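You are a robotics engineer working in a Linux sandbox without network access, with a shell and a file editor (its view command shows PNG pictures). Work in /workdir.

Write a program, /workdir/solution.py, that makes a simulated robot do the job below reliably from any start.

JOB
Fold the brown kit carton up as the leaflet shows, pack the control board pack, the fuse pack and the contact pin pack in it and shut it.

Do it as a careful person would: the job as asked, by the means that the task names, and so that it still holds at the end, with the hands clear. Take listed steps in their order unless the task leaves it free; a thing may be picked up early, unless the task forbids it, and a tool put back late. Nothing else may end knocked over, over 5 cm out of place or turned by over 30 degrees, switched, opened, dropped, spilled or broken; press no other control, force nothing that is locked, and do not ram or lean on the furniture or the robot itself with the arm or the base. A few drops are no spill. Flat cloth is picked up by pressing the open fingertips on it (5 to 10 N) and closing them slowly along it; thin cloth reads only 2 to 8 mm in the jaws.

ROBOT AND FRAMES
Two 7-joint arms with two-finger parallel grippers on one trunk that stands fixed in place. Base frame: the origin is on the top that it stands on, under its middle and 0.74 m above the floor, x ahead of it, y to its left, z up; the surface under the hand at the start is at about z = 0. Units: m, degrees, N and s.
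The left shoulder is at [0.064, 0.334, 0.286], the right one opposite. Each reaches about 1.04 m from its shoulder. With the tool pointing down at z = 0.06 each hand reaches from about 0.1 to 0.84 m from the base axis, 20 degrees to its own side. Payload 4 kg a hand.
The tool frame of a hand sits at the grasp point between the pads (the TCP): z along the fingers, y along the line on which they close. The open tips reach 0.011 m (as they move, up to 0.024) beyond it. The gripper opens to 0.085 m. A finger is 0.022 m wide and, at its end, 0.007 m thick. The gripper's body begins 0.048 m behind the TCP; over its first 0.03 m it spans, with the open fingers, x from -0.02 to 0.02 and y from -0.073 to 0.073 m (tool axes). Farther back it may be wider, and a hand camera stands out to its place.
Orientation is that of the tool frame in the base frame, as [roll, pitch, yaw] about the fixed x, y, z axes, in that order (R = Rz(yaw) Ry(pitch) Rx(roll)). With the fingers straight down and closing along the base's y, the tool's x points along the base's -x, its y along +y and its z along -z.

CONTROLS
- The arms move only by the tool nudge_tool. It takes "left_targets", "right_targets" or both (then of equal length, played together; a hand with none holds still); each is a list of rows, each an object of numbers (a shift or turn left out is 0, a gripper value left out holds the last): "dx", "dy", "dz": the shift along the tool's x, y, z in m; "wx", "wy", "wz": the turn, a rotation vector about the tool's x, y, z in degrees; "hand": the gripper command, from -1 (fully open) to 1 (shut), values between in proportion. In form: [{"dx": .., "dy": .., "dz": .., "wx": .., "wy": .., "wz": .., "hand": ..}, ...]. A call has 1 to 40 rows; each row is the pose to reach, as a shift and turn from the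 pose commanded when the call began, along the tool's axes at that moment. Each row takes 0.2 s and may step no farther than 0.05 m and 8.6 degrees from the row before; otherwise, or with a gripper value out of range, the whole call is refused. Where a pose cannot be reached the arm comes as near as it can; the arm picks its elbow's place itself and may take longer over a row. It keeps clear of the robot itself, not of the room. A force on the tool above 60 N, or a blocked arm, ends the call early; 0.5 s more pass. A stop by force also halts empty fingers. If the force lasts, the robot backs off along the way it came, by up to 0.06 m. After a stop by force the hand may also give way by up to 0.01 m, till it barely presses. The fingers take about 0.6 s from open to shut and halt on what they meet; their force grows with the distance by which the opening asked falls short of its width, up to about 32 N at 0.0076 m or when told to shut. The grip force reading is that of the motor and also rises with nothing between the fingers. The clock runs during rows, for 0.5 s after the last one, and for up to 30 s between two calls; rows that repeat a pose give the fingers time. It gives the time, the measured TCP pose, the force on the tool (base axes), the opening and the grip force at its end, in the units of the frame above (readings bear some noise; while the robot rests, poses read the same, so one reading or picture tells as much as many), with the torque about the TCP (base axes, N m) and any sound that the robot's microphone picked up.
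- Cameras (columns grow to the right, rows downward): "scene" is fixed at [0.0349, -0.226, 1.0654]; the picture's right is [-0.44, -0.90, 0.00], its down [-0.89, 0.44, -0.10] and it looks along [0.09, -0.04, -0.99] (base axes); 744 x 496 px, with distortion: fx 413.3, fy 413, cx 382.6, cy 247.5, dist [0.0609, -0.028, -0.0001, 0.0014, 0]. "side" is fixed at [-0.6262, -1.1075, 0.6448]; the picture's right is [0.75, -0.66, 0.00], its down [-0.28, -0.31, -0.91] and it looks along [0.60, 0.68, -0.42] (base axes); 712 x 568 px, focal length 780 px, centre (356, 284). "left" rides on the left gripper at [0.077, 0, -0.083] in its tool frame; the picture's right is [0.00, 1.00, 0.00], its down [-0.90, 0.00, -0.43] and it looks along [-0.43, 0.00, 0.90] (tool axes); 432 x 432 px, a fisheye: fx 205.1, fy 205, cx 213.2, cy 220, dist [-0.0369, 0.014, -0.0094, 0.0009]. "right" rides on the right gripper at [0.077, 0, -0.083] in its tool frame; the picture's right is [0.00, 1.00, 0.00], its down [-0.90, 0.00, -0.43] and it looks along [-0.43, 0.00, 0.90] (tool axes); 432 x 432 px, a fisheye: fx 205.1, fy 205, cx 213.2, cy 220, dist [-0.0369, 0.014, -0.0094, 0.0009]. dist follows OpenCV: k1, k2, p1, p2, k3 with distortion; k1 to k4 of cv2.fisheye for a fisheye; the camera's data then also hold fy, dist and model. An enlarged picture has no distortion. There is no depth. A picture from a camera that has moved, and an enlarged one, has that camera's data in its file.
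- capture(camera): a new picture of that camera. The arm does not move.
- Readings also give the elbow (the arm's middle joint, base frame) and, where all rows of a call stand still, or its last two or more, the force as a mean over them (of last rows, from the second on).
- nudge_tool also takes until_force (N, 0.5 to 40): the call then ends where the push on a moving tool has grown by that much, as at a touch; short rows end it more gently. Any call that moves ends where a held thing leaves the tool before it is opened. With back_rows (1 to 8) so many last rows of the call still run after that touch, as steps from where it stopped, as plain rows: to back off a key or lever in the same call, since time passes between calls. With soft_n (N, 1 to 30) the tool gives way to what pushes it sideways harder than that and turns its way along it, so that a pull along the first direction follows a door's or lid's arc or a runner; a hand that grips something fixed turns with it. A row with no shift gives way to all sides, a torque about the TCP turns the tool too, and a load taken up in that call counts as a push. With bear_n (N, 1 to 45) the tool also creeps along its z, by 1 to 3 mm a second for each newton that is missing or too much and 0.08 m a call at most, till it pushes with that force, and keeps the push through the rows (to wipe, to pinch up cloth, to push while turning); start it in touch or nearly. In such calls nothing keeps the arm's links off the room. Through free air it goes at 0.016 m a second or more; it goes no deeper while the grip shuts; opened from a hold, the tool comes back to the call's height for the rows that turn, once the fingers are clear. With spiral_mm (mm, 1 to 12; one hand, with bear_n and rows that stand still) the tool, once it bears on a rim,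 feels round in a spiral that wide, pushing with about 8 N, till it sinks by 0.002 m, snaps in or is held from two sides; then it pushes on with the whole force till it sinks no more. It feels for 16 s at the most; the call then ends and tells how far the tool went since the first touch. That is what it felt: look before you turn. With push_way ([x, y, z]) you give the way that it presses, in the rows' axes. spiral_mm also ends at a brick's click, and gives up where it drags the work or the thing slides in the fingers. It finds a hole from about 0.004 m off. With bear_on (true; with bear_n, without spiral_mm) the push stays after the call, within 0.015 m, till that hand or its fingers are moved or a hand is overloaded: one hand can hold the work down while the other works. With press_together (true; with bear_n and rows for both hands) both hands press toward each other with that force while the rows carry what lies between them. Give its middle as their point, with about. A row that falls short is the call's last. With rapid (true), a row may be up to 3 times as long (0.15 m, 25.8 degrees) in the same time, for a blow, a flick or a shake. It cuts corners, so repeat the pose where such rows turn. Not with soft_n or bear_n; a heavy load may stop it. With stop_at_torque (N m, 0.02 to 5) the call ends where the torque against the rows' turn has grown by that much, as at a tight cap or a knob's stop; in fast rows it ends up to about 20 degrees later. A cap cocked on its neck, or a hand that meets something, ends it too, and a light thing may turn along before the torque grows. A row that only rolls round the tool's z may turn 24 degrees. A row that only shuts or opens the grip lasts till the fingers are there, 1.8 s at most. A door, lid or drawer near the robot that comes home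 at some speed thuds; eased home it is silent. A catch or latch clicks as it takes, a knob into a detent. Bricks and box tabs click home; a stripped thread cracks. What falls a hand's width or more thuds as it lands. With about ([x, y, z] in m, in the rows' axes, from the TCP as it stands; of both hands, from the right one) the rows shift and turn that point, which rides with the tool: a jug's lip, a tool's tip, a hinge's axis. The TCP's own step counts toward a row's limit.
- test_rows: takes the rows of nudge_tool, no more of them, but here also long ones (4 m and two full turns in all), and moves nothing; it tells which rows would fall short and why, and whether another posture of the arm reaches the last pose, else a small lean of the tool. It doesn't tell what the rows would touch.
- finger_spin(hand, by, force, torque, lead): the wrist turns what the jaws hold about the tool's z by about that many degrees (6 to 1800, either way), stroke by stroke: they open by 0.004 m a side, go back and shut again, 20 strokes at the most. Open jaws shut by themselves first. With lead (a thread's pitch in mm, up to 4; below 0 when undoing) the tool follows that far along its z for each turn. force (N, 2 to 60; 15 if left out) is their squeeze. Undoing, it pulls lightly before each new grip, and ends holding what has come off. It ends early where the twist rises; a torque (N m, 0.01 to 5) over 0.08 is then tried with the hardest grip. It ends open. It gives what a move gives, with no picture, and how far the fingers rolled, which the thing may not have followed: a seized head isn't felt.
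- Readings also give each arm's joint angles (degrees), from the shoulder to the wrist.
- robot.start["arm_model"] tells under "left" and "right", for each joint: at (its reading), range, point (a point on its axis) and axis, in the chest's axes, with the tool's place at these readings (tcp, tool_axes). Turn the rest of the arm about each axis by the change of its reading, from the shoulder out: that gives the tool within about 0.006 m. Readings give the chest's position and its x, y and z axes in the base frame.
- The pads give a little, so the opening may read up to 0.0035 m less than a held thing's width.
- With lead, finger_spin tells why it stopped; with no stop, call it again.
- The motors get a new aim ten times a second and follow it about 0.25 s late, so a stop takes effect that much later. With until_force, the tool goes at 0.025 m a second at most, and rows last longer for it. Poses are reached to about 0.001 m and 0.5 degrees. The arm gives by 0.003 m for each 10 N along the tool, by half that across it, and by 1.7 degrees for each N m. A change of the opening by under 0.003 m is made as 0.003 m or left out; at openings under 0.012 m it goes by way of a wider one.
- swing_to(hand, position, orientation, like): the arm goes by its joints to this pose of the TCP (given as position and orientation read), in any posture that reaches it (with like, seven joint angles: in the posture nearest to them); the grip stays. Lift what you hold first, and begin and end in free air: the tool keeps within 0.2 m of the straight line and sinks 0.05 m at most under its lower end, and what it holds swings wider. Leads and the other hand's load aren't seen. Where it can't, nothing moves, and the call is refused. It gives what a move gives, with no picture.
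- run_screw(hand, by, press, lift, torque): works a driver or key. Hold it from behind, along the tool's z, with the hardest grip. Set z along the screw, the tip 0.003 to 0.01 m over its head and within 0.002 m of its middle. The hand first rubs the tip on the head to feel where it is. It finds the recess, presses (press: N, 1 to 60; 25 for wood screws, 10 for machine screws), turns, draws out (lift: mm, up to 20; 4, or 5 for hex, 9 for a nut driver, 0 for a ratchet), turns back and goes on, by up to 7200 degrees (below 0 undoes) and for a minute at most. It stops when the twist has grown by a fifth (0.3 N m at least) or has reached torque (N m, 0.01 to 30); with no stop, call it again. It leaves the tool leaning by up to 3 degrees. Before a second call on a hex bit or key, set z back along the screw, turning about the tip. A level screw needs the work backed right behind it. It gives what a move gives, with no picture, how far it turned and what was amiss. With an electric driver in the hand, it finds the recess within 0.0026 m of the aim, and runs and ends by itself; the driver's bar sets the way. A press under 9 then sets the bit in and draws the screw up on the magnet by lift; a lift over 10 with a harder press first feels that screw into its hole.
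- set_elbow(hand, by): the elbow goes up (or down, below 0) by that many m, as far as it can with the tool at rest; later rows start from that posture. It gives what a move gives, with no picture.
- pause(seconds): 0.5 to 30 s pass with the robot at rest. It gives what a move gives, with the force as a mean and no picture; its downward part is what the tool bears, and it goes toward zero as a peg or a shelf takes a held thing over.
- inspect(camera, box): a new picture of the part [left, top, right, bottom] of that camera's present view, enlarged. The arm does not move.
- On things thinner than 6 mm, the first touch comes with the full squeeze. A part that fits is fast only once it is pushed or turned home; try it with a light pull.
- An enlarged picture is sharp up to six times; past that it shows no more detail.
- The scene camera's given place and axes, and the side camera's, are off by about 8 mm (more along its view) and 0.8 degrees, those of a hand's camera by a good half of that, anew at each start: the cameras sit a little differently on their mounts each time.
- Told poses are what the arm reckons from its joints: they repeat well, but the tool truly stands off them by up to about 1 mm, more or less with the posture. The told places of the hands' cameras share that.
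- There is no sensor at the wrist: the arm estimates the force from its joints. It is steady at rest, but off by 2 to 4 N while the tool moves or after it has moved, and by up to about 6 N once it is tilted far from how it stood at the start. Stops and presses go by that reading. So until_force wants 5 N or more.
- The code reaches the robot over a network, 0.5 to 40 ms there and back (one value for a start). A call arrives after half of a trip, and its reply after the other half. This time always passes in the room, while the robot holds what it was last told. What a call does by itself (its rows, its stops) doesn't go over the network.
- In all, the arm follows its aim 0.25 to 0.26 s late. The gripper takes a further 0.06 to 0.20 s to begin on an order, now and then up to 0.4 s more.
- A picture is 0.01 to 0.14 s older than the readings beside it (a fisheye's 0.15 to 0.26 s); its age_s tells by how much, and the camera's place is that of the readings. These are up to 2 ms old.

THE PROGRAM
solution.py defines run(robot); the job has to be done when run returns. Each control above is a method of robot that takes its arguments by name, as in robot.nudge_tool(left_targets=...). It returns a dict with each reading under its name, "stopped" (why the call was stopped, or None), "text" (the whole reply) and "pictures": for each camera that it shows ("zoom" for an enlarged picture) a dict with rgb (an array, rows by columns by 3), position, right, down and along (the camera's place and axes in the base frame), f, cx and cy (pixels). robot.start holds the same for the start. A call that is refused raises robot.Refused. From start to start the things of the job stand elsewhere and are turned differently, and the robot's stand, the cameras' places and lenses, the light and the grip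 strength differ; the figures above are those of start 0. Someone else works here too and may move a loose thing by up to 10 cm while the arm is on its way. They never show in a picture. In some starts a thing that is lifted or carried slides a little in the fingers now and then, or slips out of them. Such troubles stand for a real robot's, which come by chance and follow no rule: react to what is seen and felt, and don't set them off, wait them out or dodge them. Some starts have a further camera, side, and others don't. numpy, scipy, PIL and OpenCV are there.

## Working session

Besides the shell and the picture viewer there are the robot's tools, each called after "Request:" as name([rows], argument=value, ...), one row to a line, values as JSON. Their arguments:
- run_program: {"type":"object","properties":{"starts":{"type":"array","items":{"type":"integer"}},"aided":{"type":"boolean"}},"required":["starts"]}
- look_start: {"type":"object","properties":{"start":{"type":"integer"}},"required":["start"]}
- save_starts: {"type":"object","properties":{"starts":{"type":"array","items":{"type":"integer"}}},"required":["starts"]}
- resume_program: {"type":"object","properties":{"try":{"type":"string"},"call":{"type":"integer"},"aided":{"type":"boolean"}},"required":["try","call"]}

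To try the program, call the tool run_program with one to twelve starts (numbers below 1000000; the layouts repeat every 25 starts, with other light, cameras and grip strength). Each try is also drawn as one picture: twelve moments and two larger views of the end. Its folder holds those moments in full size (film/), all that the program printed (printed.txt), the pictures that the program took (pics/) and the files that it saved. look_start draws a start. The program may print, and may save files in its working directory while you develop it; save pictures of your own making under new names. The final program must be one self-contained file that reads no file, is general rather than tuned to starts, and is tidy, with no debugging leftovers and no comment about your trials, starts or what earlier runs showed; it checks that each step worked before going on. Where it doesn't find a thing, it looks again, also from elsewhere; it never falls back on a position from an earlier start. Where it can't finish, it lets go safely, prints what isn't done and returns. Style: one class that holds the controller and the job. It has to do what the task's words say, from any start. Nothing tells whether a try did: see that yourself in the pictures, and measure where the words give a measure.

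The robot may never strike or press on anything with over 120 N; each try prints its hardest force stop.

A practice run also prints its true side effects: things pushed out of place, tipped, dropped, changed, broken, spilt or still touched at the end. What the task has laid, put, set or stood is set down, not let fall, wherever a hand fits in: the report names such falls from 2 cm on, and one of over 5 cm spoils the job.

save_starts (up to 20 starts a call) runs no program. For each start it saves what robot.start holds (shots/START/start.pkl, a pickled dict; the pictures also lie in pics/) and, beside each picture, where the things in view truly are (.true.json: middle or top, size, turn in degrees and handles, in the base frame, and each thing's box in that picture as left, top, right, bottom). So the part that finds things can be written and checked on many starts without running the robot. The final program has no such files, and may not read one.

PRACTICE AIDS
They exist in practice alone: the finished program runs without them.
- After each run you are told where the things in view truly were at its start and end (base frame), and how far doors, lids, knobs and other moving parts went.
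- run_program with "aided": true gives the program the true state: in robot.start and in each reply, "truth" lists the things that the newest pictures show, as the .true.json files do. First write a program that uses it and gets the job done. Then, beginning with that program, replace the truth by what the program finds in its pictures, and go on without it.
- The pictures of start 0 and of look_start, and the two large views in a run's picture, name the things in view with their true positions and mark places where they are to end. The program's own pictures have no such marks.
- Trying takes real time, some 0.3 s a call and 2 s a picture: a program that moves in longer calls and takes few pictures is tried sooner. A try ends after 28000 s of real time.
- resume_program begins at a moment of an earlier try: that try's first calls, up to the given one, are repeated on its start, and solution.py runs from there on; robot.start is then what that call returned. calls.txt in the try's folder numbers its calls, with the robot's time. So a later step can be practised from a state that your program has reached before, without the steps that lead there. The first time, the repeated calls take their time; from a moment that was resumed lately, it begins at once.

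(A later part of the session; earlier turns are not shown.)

```bash
cd /workdir/dev; cat p1_motion.py
```

```text
class CartonPacker:
    def __init__(self, robot):
        self.robot = robot
        self.state = robot.start
        self.sounds = []
        self.aim = {hand: self.measured(hand) for hand in HANDS}
        self.arms = {hand: self.read_arm(hand) for hand in HANDS}
        self.mounts = self.mount_balls()
        self.random = np.random.default_rng(0)
        self.pinning = None          # (hand, spot on the blank) while a hand pins the carton down
        self.carrying = None         # the hand that holds a pack
        self.carton = frame(np.eye(3), CARD / 2 * UP)    # from the blank's (u, v, up) to the base frame
        self.planned = self.carton   # where the carton was when the present moves were planned
        self.angles = {}             # crease angles in degrees; 0 where left out
        self.leaflet = self.clutter = np.zeros((0, 3))   # points on the leaflet, and on other things that lie around
        self.packs = {}              # the pose of each pack that has been found
        self.casts = {}              # each camera's colour cast
        self.camera_errors = {camera: np.zeros(6) for camera in ("scene", *HANDS)}
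        self.bare = np.zeros(MAP.shape[:2], bool)        # where the table was seen with nothing on it
        self.inland = self.open = np.zeros(MAP.shape[:2])   # how far a place is from the table's edge, and from things
        self.update_obstacles()

    # ------------------------------------------------------------------ readings and plain moves

    def note(self, reply):
        self.state = reply
        self.sounds += [line for line in reply["text"].splitlines() if "click" in line]
        return reply

    def measured(self, hand):
        axes = Rotation.from_euler("xyz", self.state[hand + "_orientation"], degrees=True).as_matrix()
        return Step(frame(axes, self.state[hand + "_position"]), min(WIDE, self.state[hand + "_grip_width"]))

    def joints(self, hand):
        return np.radians(self.state[hand + "_joint angles"])

    def lag(self, hand):
        """How far the tool stands off its aim, which tells what pushes on it."""
        return self.measured(hand).pose[:3, 3] - self.aim[hand].pose[:3, 3]

    def play(self, paths, pace=0.02, **options):
        """Moves the hands through their steps, `pace` m a row at most. Tells whether all were reached."""
        rows = {}
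        for hand, steps in paths.items():
            rows[hand] = [row for a, b in zip([self.aim[hand], *steps], steps) for row in steps_between(a, b, pace)]
        first, count = 0, max(map(len, rows.values()))
        while first < count:
            batch = {hand: [steps[min(k, len(steps) - 1)] for k in range(first, min(count, first + 40))]
                     for hand, steps in rows.items()}
            targets = {hand + "_targets": [self.row(hand, step) for step in steps] for hand, steps in batch.items()}
            reply = self.note(self.robot.nudge_tool(**targets, **options))
            short = bool(reply["stopped"]) or "out of reach" in reply["text"]
            for hand, steps in batch.items():
                self.aim[hand] = Step(self.measured(hand).pose, steps[-1].width) if short else steps[-1]
            card_slid = re.search(r"stopped in row (\d+).*held thing left", reply["text"])
            if card_slid and not self.carrying:
                done = first + int(card_slid[1])
                for hand, steps in rows.items():
                    self.aim[hand] = Step(self.aim[hand].pose, steps[min(done, len(steps)) - 1].width)
                return done >= count or self.play({hand: steps[min(done, len(steps) - 1):] for hand, steps in rows.items()}, pace, **options)
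            if short:
                return False
            first += 40
        return True

    def row(self, hand, step):
        change = np.linalg.inv(self.aim[hand].pose) @ step.pose
        spin = Rotation.from_matrix(change[:3, :3]).as_rotvec(degrees=True)
        values = (*change[:3, 3], *spin, np.clip(1 - 2 * step.width / WIDE, -1, 1))
        return dict(zip(("dx", "dy", "dz", "wx", "wy", "wz", "hand"), map(float, values)))

    def grip(self, hand, width):
        step = Step(self.aim[hand].pose, width)
        self.note(self.robot.nudge_tool(**{hand + "_targets": [self.row(hand, step)]}))
        self.aim[hand] = step

    def swing(self, hand, joints):
        pose = self.forward(hand, joints)[0]
        try:
            reply = self.note(self.robot.swing_to(
                hand=hand, position=pose[:3, 3].tolist(), like=np.degrees(joints).tolist(),
                orientation=Rotation.from_matrix(pose[:3, :3]).as_euler("xyz", degrees=True).tolist()))
        except self.robot.Refused:
            return False
        self.aim[hand] = Step(self.measured(hand).pose if reply["stopped"] else pose, self.aim[hand].width)
        return not reply["stopped"]

    # ------------------------------------------------------------------ kinematics

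    def read_arm(self, hand):
        model, chest = self.robot.start["arm_model"][hand], np.array(self.robot.start["chest position"])
        axes = unit(model["axis"])
        cross = np.array([np.cross(axis, -np.eye(3)) for axis in axes])
        low, high = np.radians(model["range"]).T
        return dict(at=np.radians(model["at"]), low=low, high=high, axes=axes, cross=cross, cross2=cross @ cross,
                    points=np.array(model["point"]) + chest,
                    tool=frame(np.array(model["tool_axes"]).T, np.array(model["tcp"]) + chest))

    def forward(self, hand, joints):
        """The tool's pose, and a point and the axis of each joint, for any array of postures."""
        arm = self.arms[hand]
        change = (joints - arm["at"])[..., None, None]
        turns = np.eye(3) + np.sin(change) * arm["cross"] + (1 - np.cos(change)) * arm["cross2"]
        shape = joints.shape[:-1]
        axes, shift = np.broadcast_to(np.eye(3), shape + (3, 3)), np.zeros(shape + (3,))
        points, ways = [], []
        for k in range(7):
            points.append(axes @ arm["points"][k] + shift)
            ways.append(axes @ arm["axes"][k])
            axes = axes @ turns[..., k, :, :]
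            shift = points[-1] - axes @ arm["points"][k]
        pose = np.zeros(shape + (4, 4))
        pose[..., :3, :] = axes @ arm["tool"][:3]
        pose[..., :3, 3] += shift
        pose[..., 3, 3] = 1
        return pose, np.stack(points, -2), np.stack(ways, -2)

    def inverse(self, hand, joints, goals, rounds):
        """Damped least squares from these postures to these poses: the postures, and what each still misses."""
        arm = self.arms[hand]
        for k in range(rounds + 1):
            pose, points, ways = self.forward(hand, joints)
            spin = np.cross(pose[:, :3, :3], goals[:, :3, :3], axis=1).sum(2) / 2
            miss = np.concatenate([goals[:, :3, 3] - pose[:, :3, 3], 0.3 * spin], axis=1)
            if k == rounds:
                return joints, np.linalg.norm(miss, axis=1)
            effect = np.concatenate([np.cross(ways, pose[:, None, :3, 3] - points), 0.3 * ways], axis=2)
            change = (effect @ np.linalg.solve(effect.transpose(0, 2, 1) @ effect + 1e-4 * np.eye(6), miss[..., None]))[..., 0]
            change *= np.minimum(1, 0.5 / (np.abs(change).max(axis=1, keepdims=True) + 1e-9))
            joints = np.clip(joints + change, arm["low"], arm["high"])

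    def first_guesses(self, hand, poses):
        """For each pose a few elbow-up postures that nearly reach it, worked out for an arm without offsets."""
        def about(axis, angles):
            return Rotation.from_rotvec(angles.reshape(-1, 1) * np.eye(3)[axis]).as_matrix().reshape(*angles.shape, 3, 3)

        upright, points, ways = self.forward(hand, np.zeros(7))
        upper, fore, tool = np.diff([*points[[1, 3, 5], 2], upright[2, 3]])
        signs = np.sign(ways.sum(1))
        target = (poses[:, :3, 3] - tool * poses[:, :3, 2] - (*points[0, :2], points[1, 2]))[:, None]
        elbow = np.arccos(np.clip(((target ** 2).sum(-1) - upper ** 2 - fore ** 2) / (2 * upper * fore), -1, 1))
        elbow, swivel = np.broadcast_arrays(elbow, np.radians([-44, -20, 0, 20, 44]))
        x, y, z = fore * np.sin(elbow) * np.cos(swivel), fore * np.sin(elbow) * np.sin(swivel), upper + fore * np.cos(elbow)
        slope = np.arccos(np.clip(target[..., 2] / np.hypot(x, z), -1, 1))
        base = np.arctan2(target[..., 1], target[..., 0]) - np.arctan2(y, np.hypot(x, z) * np.sin(slope))
        shoulder = slope - np.arctan2(x, z)
        forearm = about(2, base) @ about(1, shoulder) @ about(2, swivel) @ about(1, elbow)
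        rest = np.swapaxes(forearm, -1, -2) @ (poses[:, :3, :3] @ upright[:3, :3].T)[:, None]
        twist = np.arctan(rest[..., 1, 2] / (rest[..., 0, 2] + 1e-9))
        rest = about(2, -twist) @ rest
        joints = np.stack([base, shoulder, swivel, elbow, twist, np.arctan2(rest[..., 0, 2], rest[..., 2, 2]),
                           np.arctan2(rest[..., 1, 0], rest[..., 1, 1])], -1)
        return signs * ((joints + np.pi) % (2 * np.pi) - np.pi)

    # ------------------------------------------------------------------ clearance

    def mount_balls(self):
        """The robot's fixed parts as balls (x, y, z, radius): the camera mast and the feet of the arms."""
        mast = [(0, 0, 0.02, 0.05), (0, 0, 0.045, 0.048), (-0.17, 0, 0.8, 0.11)]
        mast += [(x, 0, 0.095, 0.027) for x in (-0.07, -0.04, 0, 0.025, 0.047)]
        mast += [(-0.26 * (z - 0.1), 0, z, 0.024) for z in np.arange(0.12, 0.75, 0.035)]
        feet = [(*self.arms[hand]["points"][0, :2], z, 0.066) for hand in HANDS for z in np.arange(0.02, 0.31, 0.04)]
        return np.array(mast + feet)

    def carton_points(self, pose=None, without=()):
        pose = self.carton if pose is None else pose
        return np.concatenate([apply(pose @ panel_pose(name, self.angles), SURFACES[name])
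                               for name in PANELS if name not in without] + [np.zeros((0, 3))])

    def pack_points(self, name):
        return apply(self.packs[name], fill(rectangle(*PACKS[name].size), 0.012))

    def update_obstacles(self, without=()):
        far_away = np.array([[9.0, 9.0, 9.0]])
        packs = [self.pack_points(name) for name in self.packs if name not in without]
        self.fixed = cKDTree(np.concatenate([far_away, self.leaflet, self.clutter, *packs]))
        card = self.carton_points(without=without)
        self.card = cKDTree(np.concatenate([far_away, card[card[:, 2] > 0.006]]))

    def balls(self, hand, joints, width):
        """Middles of the balls that enclose the arm, for any array of postures."""
        pose, points, _ = self.forward(hand, joints)
        width = np.broadcast_to(width, joints.shape[:-1])[..., None]
        local = np.broadcast_to(HAND_BALLS[:, :3], joints.shape[:-1] + (len(HAND_BALLS), 3)).copy()
        local[..., 1] += width * HAND_BALLS[:, 4]
        local[..., FINGER_BALLS, 2] += tip_length(width) - 0.024
        if self.carrying != hand:
            local[..., LOAD_BALLS, :] = (0, 0, -0.12)
        on_hand = local @ np.swapaxes(pose[..., :3, :3], -1, -2) + pose[..., None, :3, 3]
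        on_arm = np.stack([(1 - k) * points[..., a, :] + k * points[..., b, :] for a, b, k in ARM_BALLS], -2)
        return np.concatenate([on_hand, on_arm], -2)

    def balls_now(self, hand):
        return self.balls(hand, self.joints(hand), self.aim[hand].width)

    def clearance(self, balls, slack=None):
        """Least gap to the room, the carton and the robot's fixed parts.

        With a slack the fingers may touch the table; with one above zero also the carton,
        which the rest of the hand may then come so much nearer to.
        """
        flat = balls.reshape(-1, 3)
        shape = balls.shape[:-1]
        card = self.card.query(flat, distance_upper_bound=0.085)[0].reshape(shape) - RADII
        table = balls[..., 2] - RADII
        if slack is not None:
            table[..., FINGER_BALLS] = 1
        if slack:
            card[..., FINGER_BALLS] = 1
        card = np.minimum(card, table) + (slack or 0)
        fixed = self.fixed.query(flat, distance_upper_bound=0.085)[0].reshape(shape) - RADII
        near = flat[:, 0] < 0.21
        square = (flat[near] ** 2).sum(1)[:, None] + (self.mounts[:, :3] ** 2).sum(1) - 2 * flat[near] @ self.mounts[:, :3].T
        mounts = np.full(len(flat), 0.09)
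        mounts[near] = (np.sqrt(np.abs(square)) - self.mounts[:, 3]).min(1)
        mounts = mounts.reshape(shape) - RADII
        mounts[..., len(HAND_BALLS)] = 1
        return np.minimum(np.minimum(card, fixed), mounts).min(-1)

    @staticmethod
    def gap(balls, others):
        """Least gap between an arm in any array of postures and all the `others`, which are the other arm's balls."""
        others = np.reshape(others, (-1, len(RADII), 3))
        low, high = balls.reshape(-1, 3).min(0) - 0.15, balls.reshape(-1, 3).max(0) + 0.15
        keep = np.ones(others.shape[:2], bool)
        keep[1:] = (np.diff(np.floor(others / 0.012), axis=0) != 0).any(-1)
        keep &= ((others > low) & (others < high)).all(-1)
        radii, others = np.broadcast_to(RADII, keep.shape)[keep].astype(np.float32), others[keep].astype(np.float32)
        flat = balls.reshape(-1, 3).astype(np.float32)
        square = flat @ (-2 * others.T)
        square += (others ** 2).sum(-1)
        square += (flat ** 2).sum(-1)[:, None] + np.float32(1e-6)
        nearest = (np.sqrt(square, out=square) - radii).min(-1, initial=0.15)
        return (nearest.reshape(balls.shape[:-1]) - RADII).min(-1)

    # ------------------------------------------------------------------ planning

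    def plans(self, moves, slack=0.012, samples=12):
        """Those of the moves that an arm can follow, with a posture for each, the best first."""
        found = []
        for hand in HANDS:
            own = [move for move in moves if move.hand == hand]
            if not own:
                continue
            arm, count = self.arms[hand], min(samples, max(len(move.steps) for move in own))
            picks = [[move.steps[int(round(k))] for k in np.linspace(0, len(move.steps) - 1, count)] for move in own]
            poses = np.array([[step.pose for step in steps] for steps in picks])
            widths = np.array([[step.width for step in steps] for steps in picks])
            guesses = self.first_guesses(hand, poses[:, 0])
            which = np.repeat(np.arange(len(own)), guesses.shape[1])
            track = guesses.reshape(-1, 1, 7)
            good = ((track > arm["low"]) & (track < arm["high"])).all((1, 2))
            track, which = track[good], which[good]
            for k in range(count):
                if not len(which):
                    break
                joints, miss = self.inverse(hand, track[:, -1], poses[which, k], 4 if k else 3)
                room = np.minimum(joints - arm["low"], arm["high"] - joints).min(1)
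                good = (miss < 0.002) & (room > np.radians(3))
                track, which = np.concatenate([track, joints[:, None]], axis=1)[good], which[good]
            if not len(which):
                continue
            track = track[:, 1:]
            balls = self.balls(hand, track, widths[which])
            free = self.clearance(balls, slack).min(1)
            room = np.degrees(np.minimum(track - arm["low"], arm["high"] - track).min((1, 2)))
            cost = (np.array([own[k].cost for k in which]) + 2 * np.clip(1 - room / 15, 0, 1) ** 2
                    + 3 * np.clip(1 - free / 0.03, 0, 1) ** 2 + 0.15 * np.abs(np.diff(track, axis=1)).max(2).sum(1)
                    + 0.1 * np.abs(track[:, 0] - self.joints(hand)).max(1)
                    + 0.3 * np.abs(track[:, :, 2]).max(1) ** 2 + 0.2 * np.abs(track[:, :, 4]).max(1) ** 2)
            kept = {}
            for k in np.argsort(cost):
                alike = kept.setdefault(which[k], [])
                if free[k] > 0.003 and len(alike) < 3 and all(np.abs(track[k, 0] - other).max() > 0.3 for other in alike):
                    alike.append(track[k, 0])
                    found.append(Plan(own[which[k]], track[k], balls[k], cost[k]))
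        return sorted(found, key=lambda plan: plan.cost)

    def best_beside(self, plans, hand, others, limit=np.inf):
        """The best of this hand's plans while the other arm takes these postures: (cost, plan)."""
        plans, best = [plan for plan in plans if plan.move.hand == hand], (limit, None)
        for first in range(0, len(plans), 60):
            batch = plans[first:first + 60]
            if batch[0].cost >= best[0]:
                break
            balls = np.array([plan.balls for plan in batch])
            gap = self.gap(balls, others).min(1)
            costs = np.where(gap > 0.012, 3 * np.clip(1 - gap / 0.05, 0, 1) ** 2, np.inf) + [plan.cost for plan in batch]
            if costs.min() < best[0]:
                best = (costs.min(), batch[int(costs.argmin())])
        return best

    def best_pair(self, firsts, seconds):
        """The best two plans that the two arms can carry out side by side: (cost, first, second)."""
        best = (np.inf, None, None)
        for hand in HANDS:
            for first in [plan for plan in firsts if plan.move.hand == hand][:16]:
                cost, second = self.best_beside(seconds, OTHER[hand], first.balls, best[0] - first.cost)
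                if second:
                    best = (cost + first.cost, first, second)
        return best

    def route(self, hand, goal, width):
        """Postures to swing through to the goal, clear of everything; None if there are none."""
        arm, start, others = self.arms[hand], self.joints(hand), self.balls_now(OTHER[hand])

        def free(joints):
            balls = self.balls(hand, joints, width)
            return np.minimum(self.clearance(balls), self.gap(balls, others) - 0.01)

        along = np.linspace(0, 1, 17)[:, None]
        at_start, at_goal = free(np.array([start, goal])) - 0.004

        def clear(a, b):
            joints = a[..., None, :] + along * (b - a)[..., None, :]
            need = np.minimum(0.025, np.minimum(at_start + 0.04 * np.abs(joints - start).max(-1),
                                                at_goal + 0.04 * np.abs(joints - goal).max(-1)))
            return (free(joints) > need).all(-1)

        if clear(start, goal):
            return [goal]
        for spread in (0.15, 0.3, 0.5, 0.7):
            share = self.random.uniform(0, 1, (150, 1))
            vias = start + share * (goal - start) + spread * (self.random.normal(size=(150, 7)) - (0, 0.8, 0, 0.3, 0, 0, 0))
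            vias = np.clip(vias, arm["low"] + 0.1, arm["high"] - 0.1)
            vias = vias[free(vias) > 0.03]
            if not len(vias):
                continue
            early, late = vias[clear(start, vias)], vias[clear(vias, goal)]
            pairs = sorted(product(early, late), key=lambda pair: np.linalg.norm(
                np.diff([start, *pair, goal], axis=0), axis=1).sum() + 0.3 * (pair[0] != pair[1]).any())
            for a, b in pairs[:40]:
                if (a == b).all():
                    return [a, goal]
                if clear(a, b):
                    return [a, b, goal]
        return None

    def travel(self, hand, goal, width=None):
        """Brings the arm to a posture through free air. Tells whether it got there."""
        width = self.aim[hand].width if width is None else width
        for _ in range(2):
            if np.abs(goal - self.joints(hand)).max() < 0.02:
                break
            route = self.route(hand, goal, max(width, self.aim[hand].width) if width else 0.0)
            if route is None:
                return False
            if not width and self.aim[hand].width:
                self.grip(hand, 0.0)
            if all(self.swing_in_parts(hand, joints) for joints in route):
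                break
        else:
            return False
        if abs(width - self.aim[hand].width) > 1e-4:
            self.grip(hand, width)
        return True

    def swing_in_parts(self, hand, goal, depth=2):
        if self.swing(hand, goal):
            return True
        return (depth > 0 and not self.state["stopped"]
                and self.swing_in_parts(hand, (self.joints(hand) + goal) / 2, depth - 1)
                and self.swing_in_parts(hand, goal, depth - 1))

    def park(self, hand, *others):
        """Takes the arm up and out to its own side, clear of the other arm's coming postures."""
        postures = np.radians([(bearing, shoulder, 0, elbow, 0, 180 - shoulder - elbow, 0)
                               for bearing in (-10, -35, -60, -90, 15) for shoulder, elbow in ((10, 85), (0, 80))])
        postures[:, 6] = self.joints(hand)[6]
        balls = self.balls(hand, postures, self.aim[hand].width)
        room = np.minimum(self.clearance(balls), self.gap(balls, [self.balls_now(OTHER[hand]), *(one for more in others for one in more)]) - 0.05)
        order = np.argsort(np.abs(postures - self.joints(hand)).max(1) + 50 * np.clip(0.03 - room, 0, None))
        return any(self.travel(hand, postures[k]) for k in order[:4])

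    def make_way(self, plan):
        """Moves the other arm aside if it stands where this plan's arm has to work."""
        other = OTHER[plan.move.hand]
        if self.gap(plan.balls, self.balls_now(other)).min() < 0.05:
            self.park(other, plan.balls)

    def take_up(self, *plans):
        """Brings each plan's arm to its first posture, moving an arm that is in the way aside."""
        def arrive(plan):
            return self.travel(plan.move.hand, plan.joints[0], plan.move.steps[0].width)

        if all(arrive(plan) for plan in plans) or all(arrive(plan) for plan in plans[::-1]):
            return
        for plan in plans:
            other = OTHER[plan.move.hand]
            if (not self.pinning or self.pinning[0] != other) and self.park(other, plan.balls[:1]):
                if arrive(plan) and all(arrive(rest) for rest in plans):
                    return
        raise Stuck("an arm finds no free way to its work")
```

```bash
cd /workdir/dev; cat p2_vision.py
```

```text
    # ------------------------------------------------------------------ pictures

    def view_of(self, camera, picture):
        """Sorts a picture's pixels by colour, once the camera's cast, which the table shows, is taken out."""
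        red, green, blue = cv2.split(cv2.GaussianBlur(picture["rgb"].astype(np.float32), (0, 0), 0.6) + 4)
        reddish, bluish = np.log(red / green), np.log(blue / green)
        table = (reddish < -0.17) & (np.abs(bluish) < 0.2) & (green > 45)
        if table.sum() > 3000:
            self.casts[camera] = (np.median(reddish[table]) + 0.38, np.median(bluish[table]) - 0.02, np.median(green[table]))
        to_red, to_blue, light = self.casts.get(camera, (0.0, 0.0, 115.0))
        reddish, bluish = (reddish - to_red).astype(np.float32), bluish - to_blue
        kinds = np.select(
            [green < 0.22 * light, (reddish > 0.14) & (bluish > -0.06), (reddish < -0.25) & (bluish < -0.17),
             (reddish < -0.12) & (bluish > 0.19), reddish < -0.2, (reddish > 0.06) & (bluish < -0.19),
             (np.abs(reddish) < 0.12) & (np.abs(bluish) < 0.16) & (green > 1.1 * light)],
            [UNKNOWN, PINK, GREEN, BLUE, TABLE, BROWN, WHITE], UNKNOWN).astype(np.uint8)
        pose = frame(np.column_stack([picture[axis] for axis in ("right", "down", "along")]), picture["position"])
        lens = {key: picture[key] for key in ("f", "fy", "cx", "cy", "dist", "model") if key in picture}
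        view = View(camera, pose, lens, -reddish * green / (green + 20), kinds)
        balls = np.concatenate([self.mounts, *(np.column_stack([self.balls_now(hand), RADII]) for hand in HANDS)])
        offsets, robot = balls[:, :3] - pose[:3, 3], np.zeros_like(kinds)
        for pixel, depth, radius in zip(self.pixels(view, balls[:, :3]), offsets @ pose[:3, 2], balls[:, 3]):
            if depth > 0.12:
                cv2.circle(robot, np.clip(pixel, -2000, 2000).astype(int), int(lens["f"] * (radius + 0.02) / depth), 1, -1)
        kinds[(kinds == WHITE) & (robot > 0)] = BY_ARM
        return view

    def look(self, *cameras):
        return [self.view_of(camera, self.robot.capture(camera=camera)["pictures"][camera]) for camera in cameras]

    def pixels(self, view, points, error=None):
        """Where points show in a view, given how far its camera sits off its told pose."""
        error = self.camera_errors[view.camera] if error is None else error
        axes = view.pose[:3, :3] @ Rotation.from_rotvec(error[3:]).as_matrix()
        local = (points - apply(view.pose, error[:3])) @ axes
        lens, k = view.lens, view.lens.get("dist", (0,) * 5)
        if lens.get("model") == "fisheye":
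            radius = np.hypot(local[..., :1], local[..., 1:2]) + 1e-9
            angle = np.arctan2(radius, local[..., 2:])
            flat = local[..., :2] / radius * angle * np.polyval([*k[::-1], 1], np.minimum(angle, 1.15) ** 2)
        else:
            flat = local[..., :2] / np.maximum(local[..., 2:], 0.01)
            square = np.minimum((flat ** 2).sum(-1, keepdims=True), 1.5)
            skew = np.array([k[3], k[2]])
            flat = flat * (np.polyval([k[4], k[1], k[0], 1], square) + 2 * (flat @ skew)[..., None]) + square * skew
        return flat * (lens["f"], lens.get("fy", lens["f"])) + (lens["cx"], lens["cy"])

    def kinds_at(self, view, points):
        return sample(view.kinds, self.pixels(view, points))

    def search(self, views, probes, seeds, yaws, pitch):
        """Places a thing on the table. A probe is some of its points and what each kind of pixel counts there.

        Starts at the seeds, `pitch` apart, with all the yaws. Gives the best pose and its score per point and view.
        """
        points = np.concatenate([probe for probe, _ in probes])
        gains = np.array([[gain.get(kind, 0) for kind in KINDS] for probe, gain in probes for _ in probe], np.float32)
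        tries = np.array([(x, y, yaw) for (x, y) in seeds[:, :2] for yaw in yaws])
        steps = np.array(list(product((0, -1, 1), repeat=3))) * (pitch, pitch, yaws[1] - yaws[0])
        for finer in range(6):
            stride = 1 + int(len(tries) * len(points) // 600000)
            some, angles = np.arange(0, len(points), stride), np.radians(tries[:, 2:])
            x, y, z = points[some].T
            placed = np.stack(np.broadcast_arrays(tries[:, :1] + np.cos(angles) * x - np.sin(angles) * y,
                                                  tries[:, 1:2] + np.sin(angles) * x + np.cos(angles) * y, z), -1)
            scores = np.mean([gains[some, self.kinds_at(view, placed)].mean(1) for view in views], axis=0)
            best = tries[np.argsort(-scores)[:6 if finer else 20]]
            tries = (best[:, None] + steps / 2 ** (finer + 1)).reshape(-1, 3)
        return on_table(*best[0]), scores.max()

    def seeds(self, views, kind, height, pitch, least=0.02):
        """Places on the table, `pitch` apart, round which at least this share of a view is of the kind."""
        stride = int(round(pitch / CELL))
        seen = np.max([self.kinds_at(view, MAP + height * UP) == kind for view in views], axis=0)
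        share = cv2.blur(seen.astype(np.float32), (4 * stride + 1,) * 2)
        return MAP[::stride, ::stride][share[::stride, ::stride] > least]

    # ------------------------------------------------------------------ finding things

    def find_carton(self, views):
        """Looks for the carton, as it is folded now, all over the table. Tells whether it is in view."""
        upright, angles = frame(self.carton[:3, :3], CARD / 2 * UP), self.angles
        probes = [(self.carton_points(upright)[::3], {BROWN: 1, TABLE: -1.5})]
        seeds, found = self.seeds(views, BROWN, 0.02, 0.02, 0.15), [(15, self.carton)]
        for first in range(0, 360, 60) if len(seeds) else ():
            self.carton = self.search(views, probes, seeds, np.arange(first, first + 60, 10), 0.02)[0] @ upright
            agreeing = self.fit(views, (0.02, 0.01, 0.005), {})
            self.angles = angles
            found.append((agreeing / (1 + 10 * self.mismatch(views)), self.carton))
        best = max(found, key=lambda pair: pair[0])
        self.carton = best[1]
        return best is not found[0]

    def find_pack(self, name, views):
        """Looks for a white label in a border of the pack's colour. Tells whether it is in view."""
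        kind, (length, width, height) = PACKS[name][:2]
        ground = {TABLE: -1, BROWN: -1}
        probes = [(border(rectangle(length - 0.004, width - 0.004, height), 0.003), {kind: 1.5, **ground}),
                  (border(rectangle(0.74 * length, 0.72 * width, height), 0.003), {WHITE: 1, BY_ARM: 1, kind: 0.3, **ground}),
                  (border(rectangle(length + 0.005, width + 0.005, height), 0.004), {TABLE: 0.5, BROWN: 0.5, WHITE: -0.5})]
        best = (None, 0.45)
        for view in views:
            seeds = self.seeds([view], kind, height, 0.01, 0.04)
            if len(seeds):
                found = self.search([view], probes, seeds, np.arange(0, 180, 20), 0.01)
                best = max(best, found, key=lambda pair: pair[1])
        if best[0] is not None:
            self.packs[name] = best[0]
        return best[0] is not None

    def find_leaflet(self, views):
        """The leaflet is white with brown drawings. It stands beyond the carton or behind it, and faces it."""
        views = [view._replace(kinds=view.kinds * ~cv2.dilate(self.cover(view, self.carton, self.angles)[0], None, iterations=4).astype(bool))
                 for view in views]
        middle = LEAFLET.mean(0) * (1, 1, 0)
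        face, foot = LEAFLET - middle, np.linspace((-0.015, -0.22, 0), (-0.015, 0.22, 0), 16) - middle
        probes = [(fill(face, 0.05), {WHITE: 0.6, BROWN: 2, TABLE: -2}), (border(face * 0.98, 0.04), {WHITE: 1, BROWN: -1, TABLE: -2}),
                  (np.concatenate([foot, *(np.linspace(*face[side] * (1, 1.07, 1), 8) for side in ([0, 3], [1, 2]))]), {TABLE: 2, WHITE: -1})]
        seeds = self.seeds(views, BROWN, 0.13, 0.03, 0.01)
        beyond = seeds[:, 0] > self.carton[0, 3]
        found = [self.search(views, probes, some, np.arange(-40, 41, 10) + facing, 0.03)
                 for some, facing in ((seeds[beyond], 0), (seeds[~beyond], 180)) if len(some)]
        if found:
            self.leaflet = apply(max(found, key=lambda pair: pair[1])[0], fill(face, 0.015))

    def map_table(self, views):
        """Marks where the table is bare. The rest of it is taken to bear something low, unless the carton or a pack lies there."""
        for view in views:
            near = np.linalg.norm(MAP[..., :2] - view.pose[:2, 3], axis=-1) < 2.2 * view.pose[2, 3]
            self.bare |= (distance_in(distance_in(near & (self.kinds_at(view, MAP) == TABLE)) < 0.012) < 0.012)
        top = np.zeros(MAP.shape[:2], np.uint8)
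        corners = cv2.boxPoints(cv2.minAreaRect(np.argwhere(self.bare)[:, ::-1].astype(np.float32)))
        self.inland = distance_in(cv2.fillConvexPoly(top, np.round(corners).astype(np.int32), 1))
        away = np.ones(MAP.shape[:2], bool)
        away[cells(np.concatenate([self.carton_points(), *(self.pack_points(name) for name in self.packs)]))] = False
        self.bare |= (distance_in(away) < 0.025) & (self.inland > 0)
        taken = distance_in(distance_in(~self.bare & (self.inland > 0.01)) < 0.012) < 0.012
        self.open = distance_in(~taken)
        self.clutter = MAP[::2, ::2][(taken & (MAP[..., 0] > 0.14))[::2, ::2]] + 0.02 * UP

    # ------------------------------------------------------------------ following the carton

    def cover(self, view, pose, angles):
        """The pixels that the carton covers in a view; and there the outlines of each panel's two faces."""
        faces = np.array([-UP, UP])[:, None] * CARD / 2
        points = np.concatenate([apply(pose @ panel_pose(name, angles), outline + faces) for name, outline in OUTLINES.items()], axis=1)
        outlines = np.split(self.pixels(view, points), np.cumsum([len(outline) for outline in OUTLINES.values()])[:-1], axis=1)
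        covered = np.zeros(view.kinds.shape, np.uint8)
        for face in (face for both in outlines for face in both):
            cv2.fillPoly(covered, [np.round(16 * np.clip(face, -2000, 2000)).astype(np.int32)], 1, shift=4)
        return covered, outlines

    def mismatch(self, views, angles=None):
        """Table seen where the carton should be and card seen beside it, as a share of the card seen on it."""
        right = wrong = 0.0
        for view in views:
            covered = self.cover(view, self.carton, angles or self.angles)[0]
            beside = cv2.dilate(covered, None, iterations=25) > cv2.dilate(covered, None, iterations=2)
            weight = 1 / (covered.sum() + 3000)
            right += weight * (view.kinds[covered > 0] == BROWN).sum()
            wrong += weight * ((view.kinds[cv2.erode(covered, None, iterations=2) > 0] == TABLE).sum() + (view.kinds[beside] == BROWN).sum())
        return (wrong + 0.001) / (right + 0.001)

    def edges(self, view, pose, angles, reach):
        """Pairs points of the carton's silhouette with the nearest change from card to table within `reach` m.

        For each: its panel's number, its place in the blank, the way outward in the picture and the pixel of the change.
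        """
        covered, outlines = self.cover(view, pose, angles)
        runs = np.concatenate([np.roll(both[0], -1, axis=0) - np.roll(both[0], 1, axis=0) for both in outlines])
        straight = np.concatenate([np.linalg.norm(np.diff(unit(np.diff([np.roll(outline, k, axis=0) for k in (-1, 0, 1)], axis=0)), axis=0)[0],
                                                  axis=1) < 0.05 for outline in OUTLINES.values()])
        usable = np.tile(straight & (np.linalg.norm(runs, axis=1) > 1.5), 2)
        normal = unit(np.concatenate([runs, -runs])[usable, ::-1] * (1, -1))
        panel = np.tile(np.repeat(np.arange(len(outlines)), [both.shape[1] for both in outlines]), 2)[usable]
        place = np.tile(np.concatenate(list(OUTLINES.values())), (2, 1))[usable]
        lower, upper = np.tile(np.concatenate(outlines, axis=1), (1, 2, 1))[:, usable]
        face = np.sign(((upper - lower) * normal).sum(1))[:, None]
        pixel, place = np.where(face > 0, upper, lower), place + face * CARD / 2 * UP
        outer = ~sample(covered, pixel[:, None] + np.array([1.6, 3, 5])[:, None] * normal[:, None]).any(1)
        if not outer.any():
            return panel[:0], place[:0], normal[:0], pixel[:0]
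        panel, place, normal, pixel = panel[outer], place[outer], normal[outer], pixel[outer]
        along = np.arange(-36, 36.1, 0.5)
        lines = pixel[:, None] + along[:, None] * normal[:, None]
        tint, kinds = sample(view.tint, lines), sample(view.kinds, lines)
        rise = np.roll(tint, -2, axis=1) - np.roll(tint, 2, axis=1)
        before, after = np.roll(rise, 1, axis=1), np.roll(rise, -1, axis=1)
        scale = view.lens["f"] / np.linalg.norm(apply(pose, place * (1, 0.5, 1)) - view.pose[:3, 3], axis=1)
        good = ((rise > 0.12) & (rise >= before) & (rise > after) & (np.abs(along) < np.clip(reach * scale, 2, 29)[:, None])
                & (np.roll(kinds, -5, axis=1) == TABLE) & (np.roll(kinds, -8, axis=1) == TABLE)
                & np.any([np.roll(kinds, k, axis=1) == BROWN for k in (4, 7, 10)], axis=0))
        nearest = (np.arange(len(good)), np.where(good, np.abs(along), np.inf).argmin(1))
        fine = (before - after)[nearest] / np.minimum((before + after - 2 * rise)[nearest], -1e-6) / 4
        found = good.any(1)
        return panel[found], place[found], normal[found], (lines[nearest] + fine[:, None] * normal)[found]

    def fit(self, views, reaches, doubts, calibrate=False):
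        """Adjusts the carton's pose and angles, and if asked the cameras' errors, to the edges in these views.

        `doubts` tells by how many degrees an angle may be off. Gives how many edge points agree.
        """
        cameras = list(self.camera_errors) if calibrate else []
        spread = np.r_[0.02, 0.02, 6, [doubts.get(name, 2.5 if abs(self.angles.get(name, 0)) > 5 else 0.5) for name in PANELS],
                       [0.005, 0.005, 0.007, 0.011, 0.011, 0.011] * len(cameras)]

        def unpack(values):
            values = values * spread
            angles = {name: self.angles.get(name, 0) + change for name, change in zip(PANELS, values[3:])}
            errors = {camera: self.camera_errors[camera] + change for camera, change in zip(cameras, values[3 + len(PANELS):].reshape(-1, 6))}
            return shifted(self.carton, *values[:3]), angles, errors

        def misses(values):
            pose, angles, errors = unpack(values)
            poses = np.array([pose @ panel_pose(name, angles) for name in PANELS])
            return np.concatenate([((self.pixels(view, np.einsum("nij,nj->ni", poses[panel, :3, :3], place) + poses[panel, :3, 3],
                                                 errors.get(view.camera)) - pixel) * normal).sum(1)
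                                   for view, (panel, place, normal, pixel) in zip(views, pairs)])

        values, told = np.zeros(len(spread)), dict(self.camera_errors)
        for reach in reaches:
            pose, angles, errors = unpack(values)
            self.camera_errors = {**told, **errors}
            pairs = [self.edges(view, pose, angles, reach) for view in views]
            self.camera_errors = told
            miss = misses(values)
            effect = np.column_stack([(misses(values + 0.01 * step) - miss) / 0.01 for step in np.eye(len(values))])
            change = np.zeros(len(values))
            for _ in range(8):
                weight = 0.25 / (1 + ((miss + effect @ change) / max(0.7, 200 * reach)) ** 2)
                change = -np.linalg.solve(effect.T @ (weight[:, None] * effect) + np.eye(len(values)), effect.T @ (weight * miss) + values)
            values = values + change
        agreeing = int((np.abs(misses(values)) < 1.5).sum())
        self.carton, self.angles, errors = unpack(values)
        self.camera_errors = {**told, **errors}
        return agreeing

    def follow(self, views, folded):
        """Brings the carton's pose up to date, with the creases that were just folded. Tells whether the views bear it out."""
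        pose, angles = self.carton, self.angles
        self.fit(views, (0.02, 0.012), {})
        self.angles = angles
        for name in folded:
            def doubt(angle):
                return self.mismatch(views, {**angles, name: angle}) + abs(angle - angles[name]) / 9000

            self.angles = {**self.angles, name: min([angles[name], *range(-24, 110, 8)], key=doubt)}
        agreeing = self.fit(views, (0.012, 0.006, 0.003, 0.002), dict.fromkeys(folded, 7))
        if agreeing > 25 and self.mismatch(views) < 0.04:
            return True
        self.carton, self.angles = pose, angles
        return False

    def track(self, cameras=HANDS, folded=()):
        """Looks where the carton is now; if these cameras do not show that, with more and from farther away."""
        views = self.look(*cameras)
        if not self.follow(views, folded):
            views += self.look(*(camera for camera in self.camera_errors if camera not in cameras))
            if not self.follow(views, folded) and not (self.find_carton(views) and self.follow(views, folded)):
                self.clear_view()
                views = self.look(*self.camera_errors)
                if not self.find_carton(views):
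                    raise Stuck("the carton is not to be seen")
                if not self.follow(views, folded) and not self.follow(views, [name for name in PANELS if self.angles.get(name, 0) > 5]):
                    raise Stuck("the carton does not look as it should")
        self.update_obstacles()

    # ------------------------------------------------------------------ the first look

    def clear_view(self):
        """Takes both arms out to their sides."""
        self.unpin()
        for hand in HANDS:
            self.park(hand, np.tile([0.3, 0.0, 0.5], (1, len(RADII), 1)))

    def look_from(self, hands, target, yaws, height):
        """Takes a hand's camera to where it looks at the target, and gives what it sees."""
        moves = []
        for hand, yaw, lean, x, y in product(hands, yaws, (0, 18, -18), (-0.06, 0, 0.06, 0.14), (-0.1, 0, 0.1)):
            closing = turn(UP, yaw)[:, 1]
            step = Step(frame(tool_axes(closing, lean * np.cross(closing, UP)), (target[0] + x, target[1] + y, height)), self.aim[hand].width)
            eye, way = apply(step.pose, (0.077, 0, -0.083)), step.pose[:3, :3] @ (-0.2, 0, 1)
            moves.append(Move(hand, [step], (np.linalg.norm(eye - way * eye[2] / way[2] - target) / 0.1) ** 2, None))
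        for plan in self.plans(moves, slack=-0.015)[:2]:
            self.make_way(plan)
            if self.travel(plan.move.hand, plan.joints[0]):
                return self.look(plan.move.hand)
        return []

    def take_stock(self, views):
        self.find_leaflet(views)
        for name in PACKS:
            self.find_pack(name, views)
        self.map_table(views)
        self.update_obstacles()

    def calibrate(self):
        """The flat blank, seen from all round, tells how each camera sits. Gives the views; none if the blank was moved."""
        scene = self.look("scene")
        if not self.find_carton(scene):
            return []
        by_scene, close = self.carton, []
        for hand in HANDS:
            for yaw, height in ((0, 0.13), (90, 0.2), (180, 0.13), (270, 0.2)):
                close += self.look_from([hand], self.at(0, 0.04), (yaw, yaw - 25, yaw + 25), height)
        self.clear_view()
        scene += self.look("scene")
        self.fit(scene[1:], (0.02, 0.008, 0.004), {})
        if np.abs(self.carton - by_scene)[:3, 3].max() > 0.004 or self.mismatch(scene) > 0.15 or not self.find_carton(close):
            return []
        self.camera_errors["scene"] = self.camera_errors["scene"] + np.r_[(self.carton - by_scene)[:3, 3] @ scene[0].pose[:3, :3], 0, 0, 0]
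        self.fit(scene + close, (0.015, 0.008, 0.004, 0.003, 0.002), {}, calibrate=True)
        self.angles = {}
        return scene + close if self.mismatch(close) < 0.04 else []

    def survey(self):
        views = [self.view_of("scene", self.robot.start["pictures"]["scene"])]
        if self.find_carton(views):
            self.find_leaflet(views)
            self.update_obstacles()
        self.play({hand: [moved(self.aim[hand], 0.05 * UP)] for hand in HANDS})
        self.clear_view()
        views += self.look("scene")
        if self.find_carton(views[1:]):
            self.find_leaflet(views)
            self.update_obstacles()
        for _ in range(3):
            more = self.calibrate()
            if more:
                if self.across[0] < 0:
                    self.carton = self.carton @ np.diag([-1, 1, 1, 1])
                return self.take_stock(views + more)
        raise Stuck("the flat carton is not to be seen")
```

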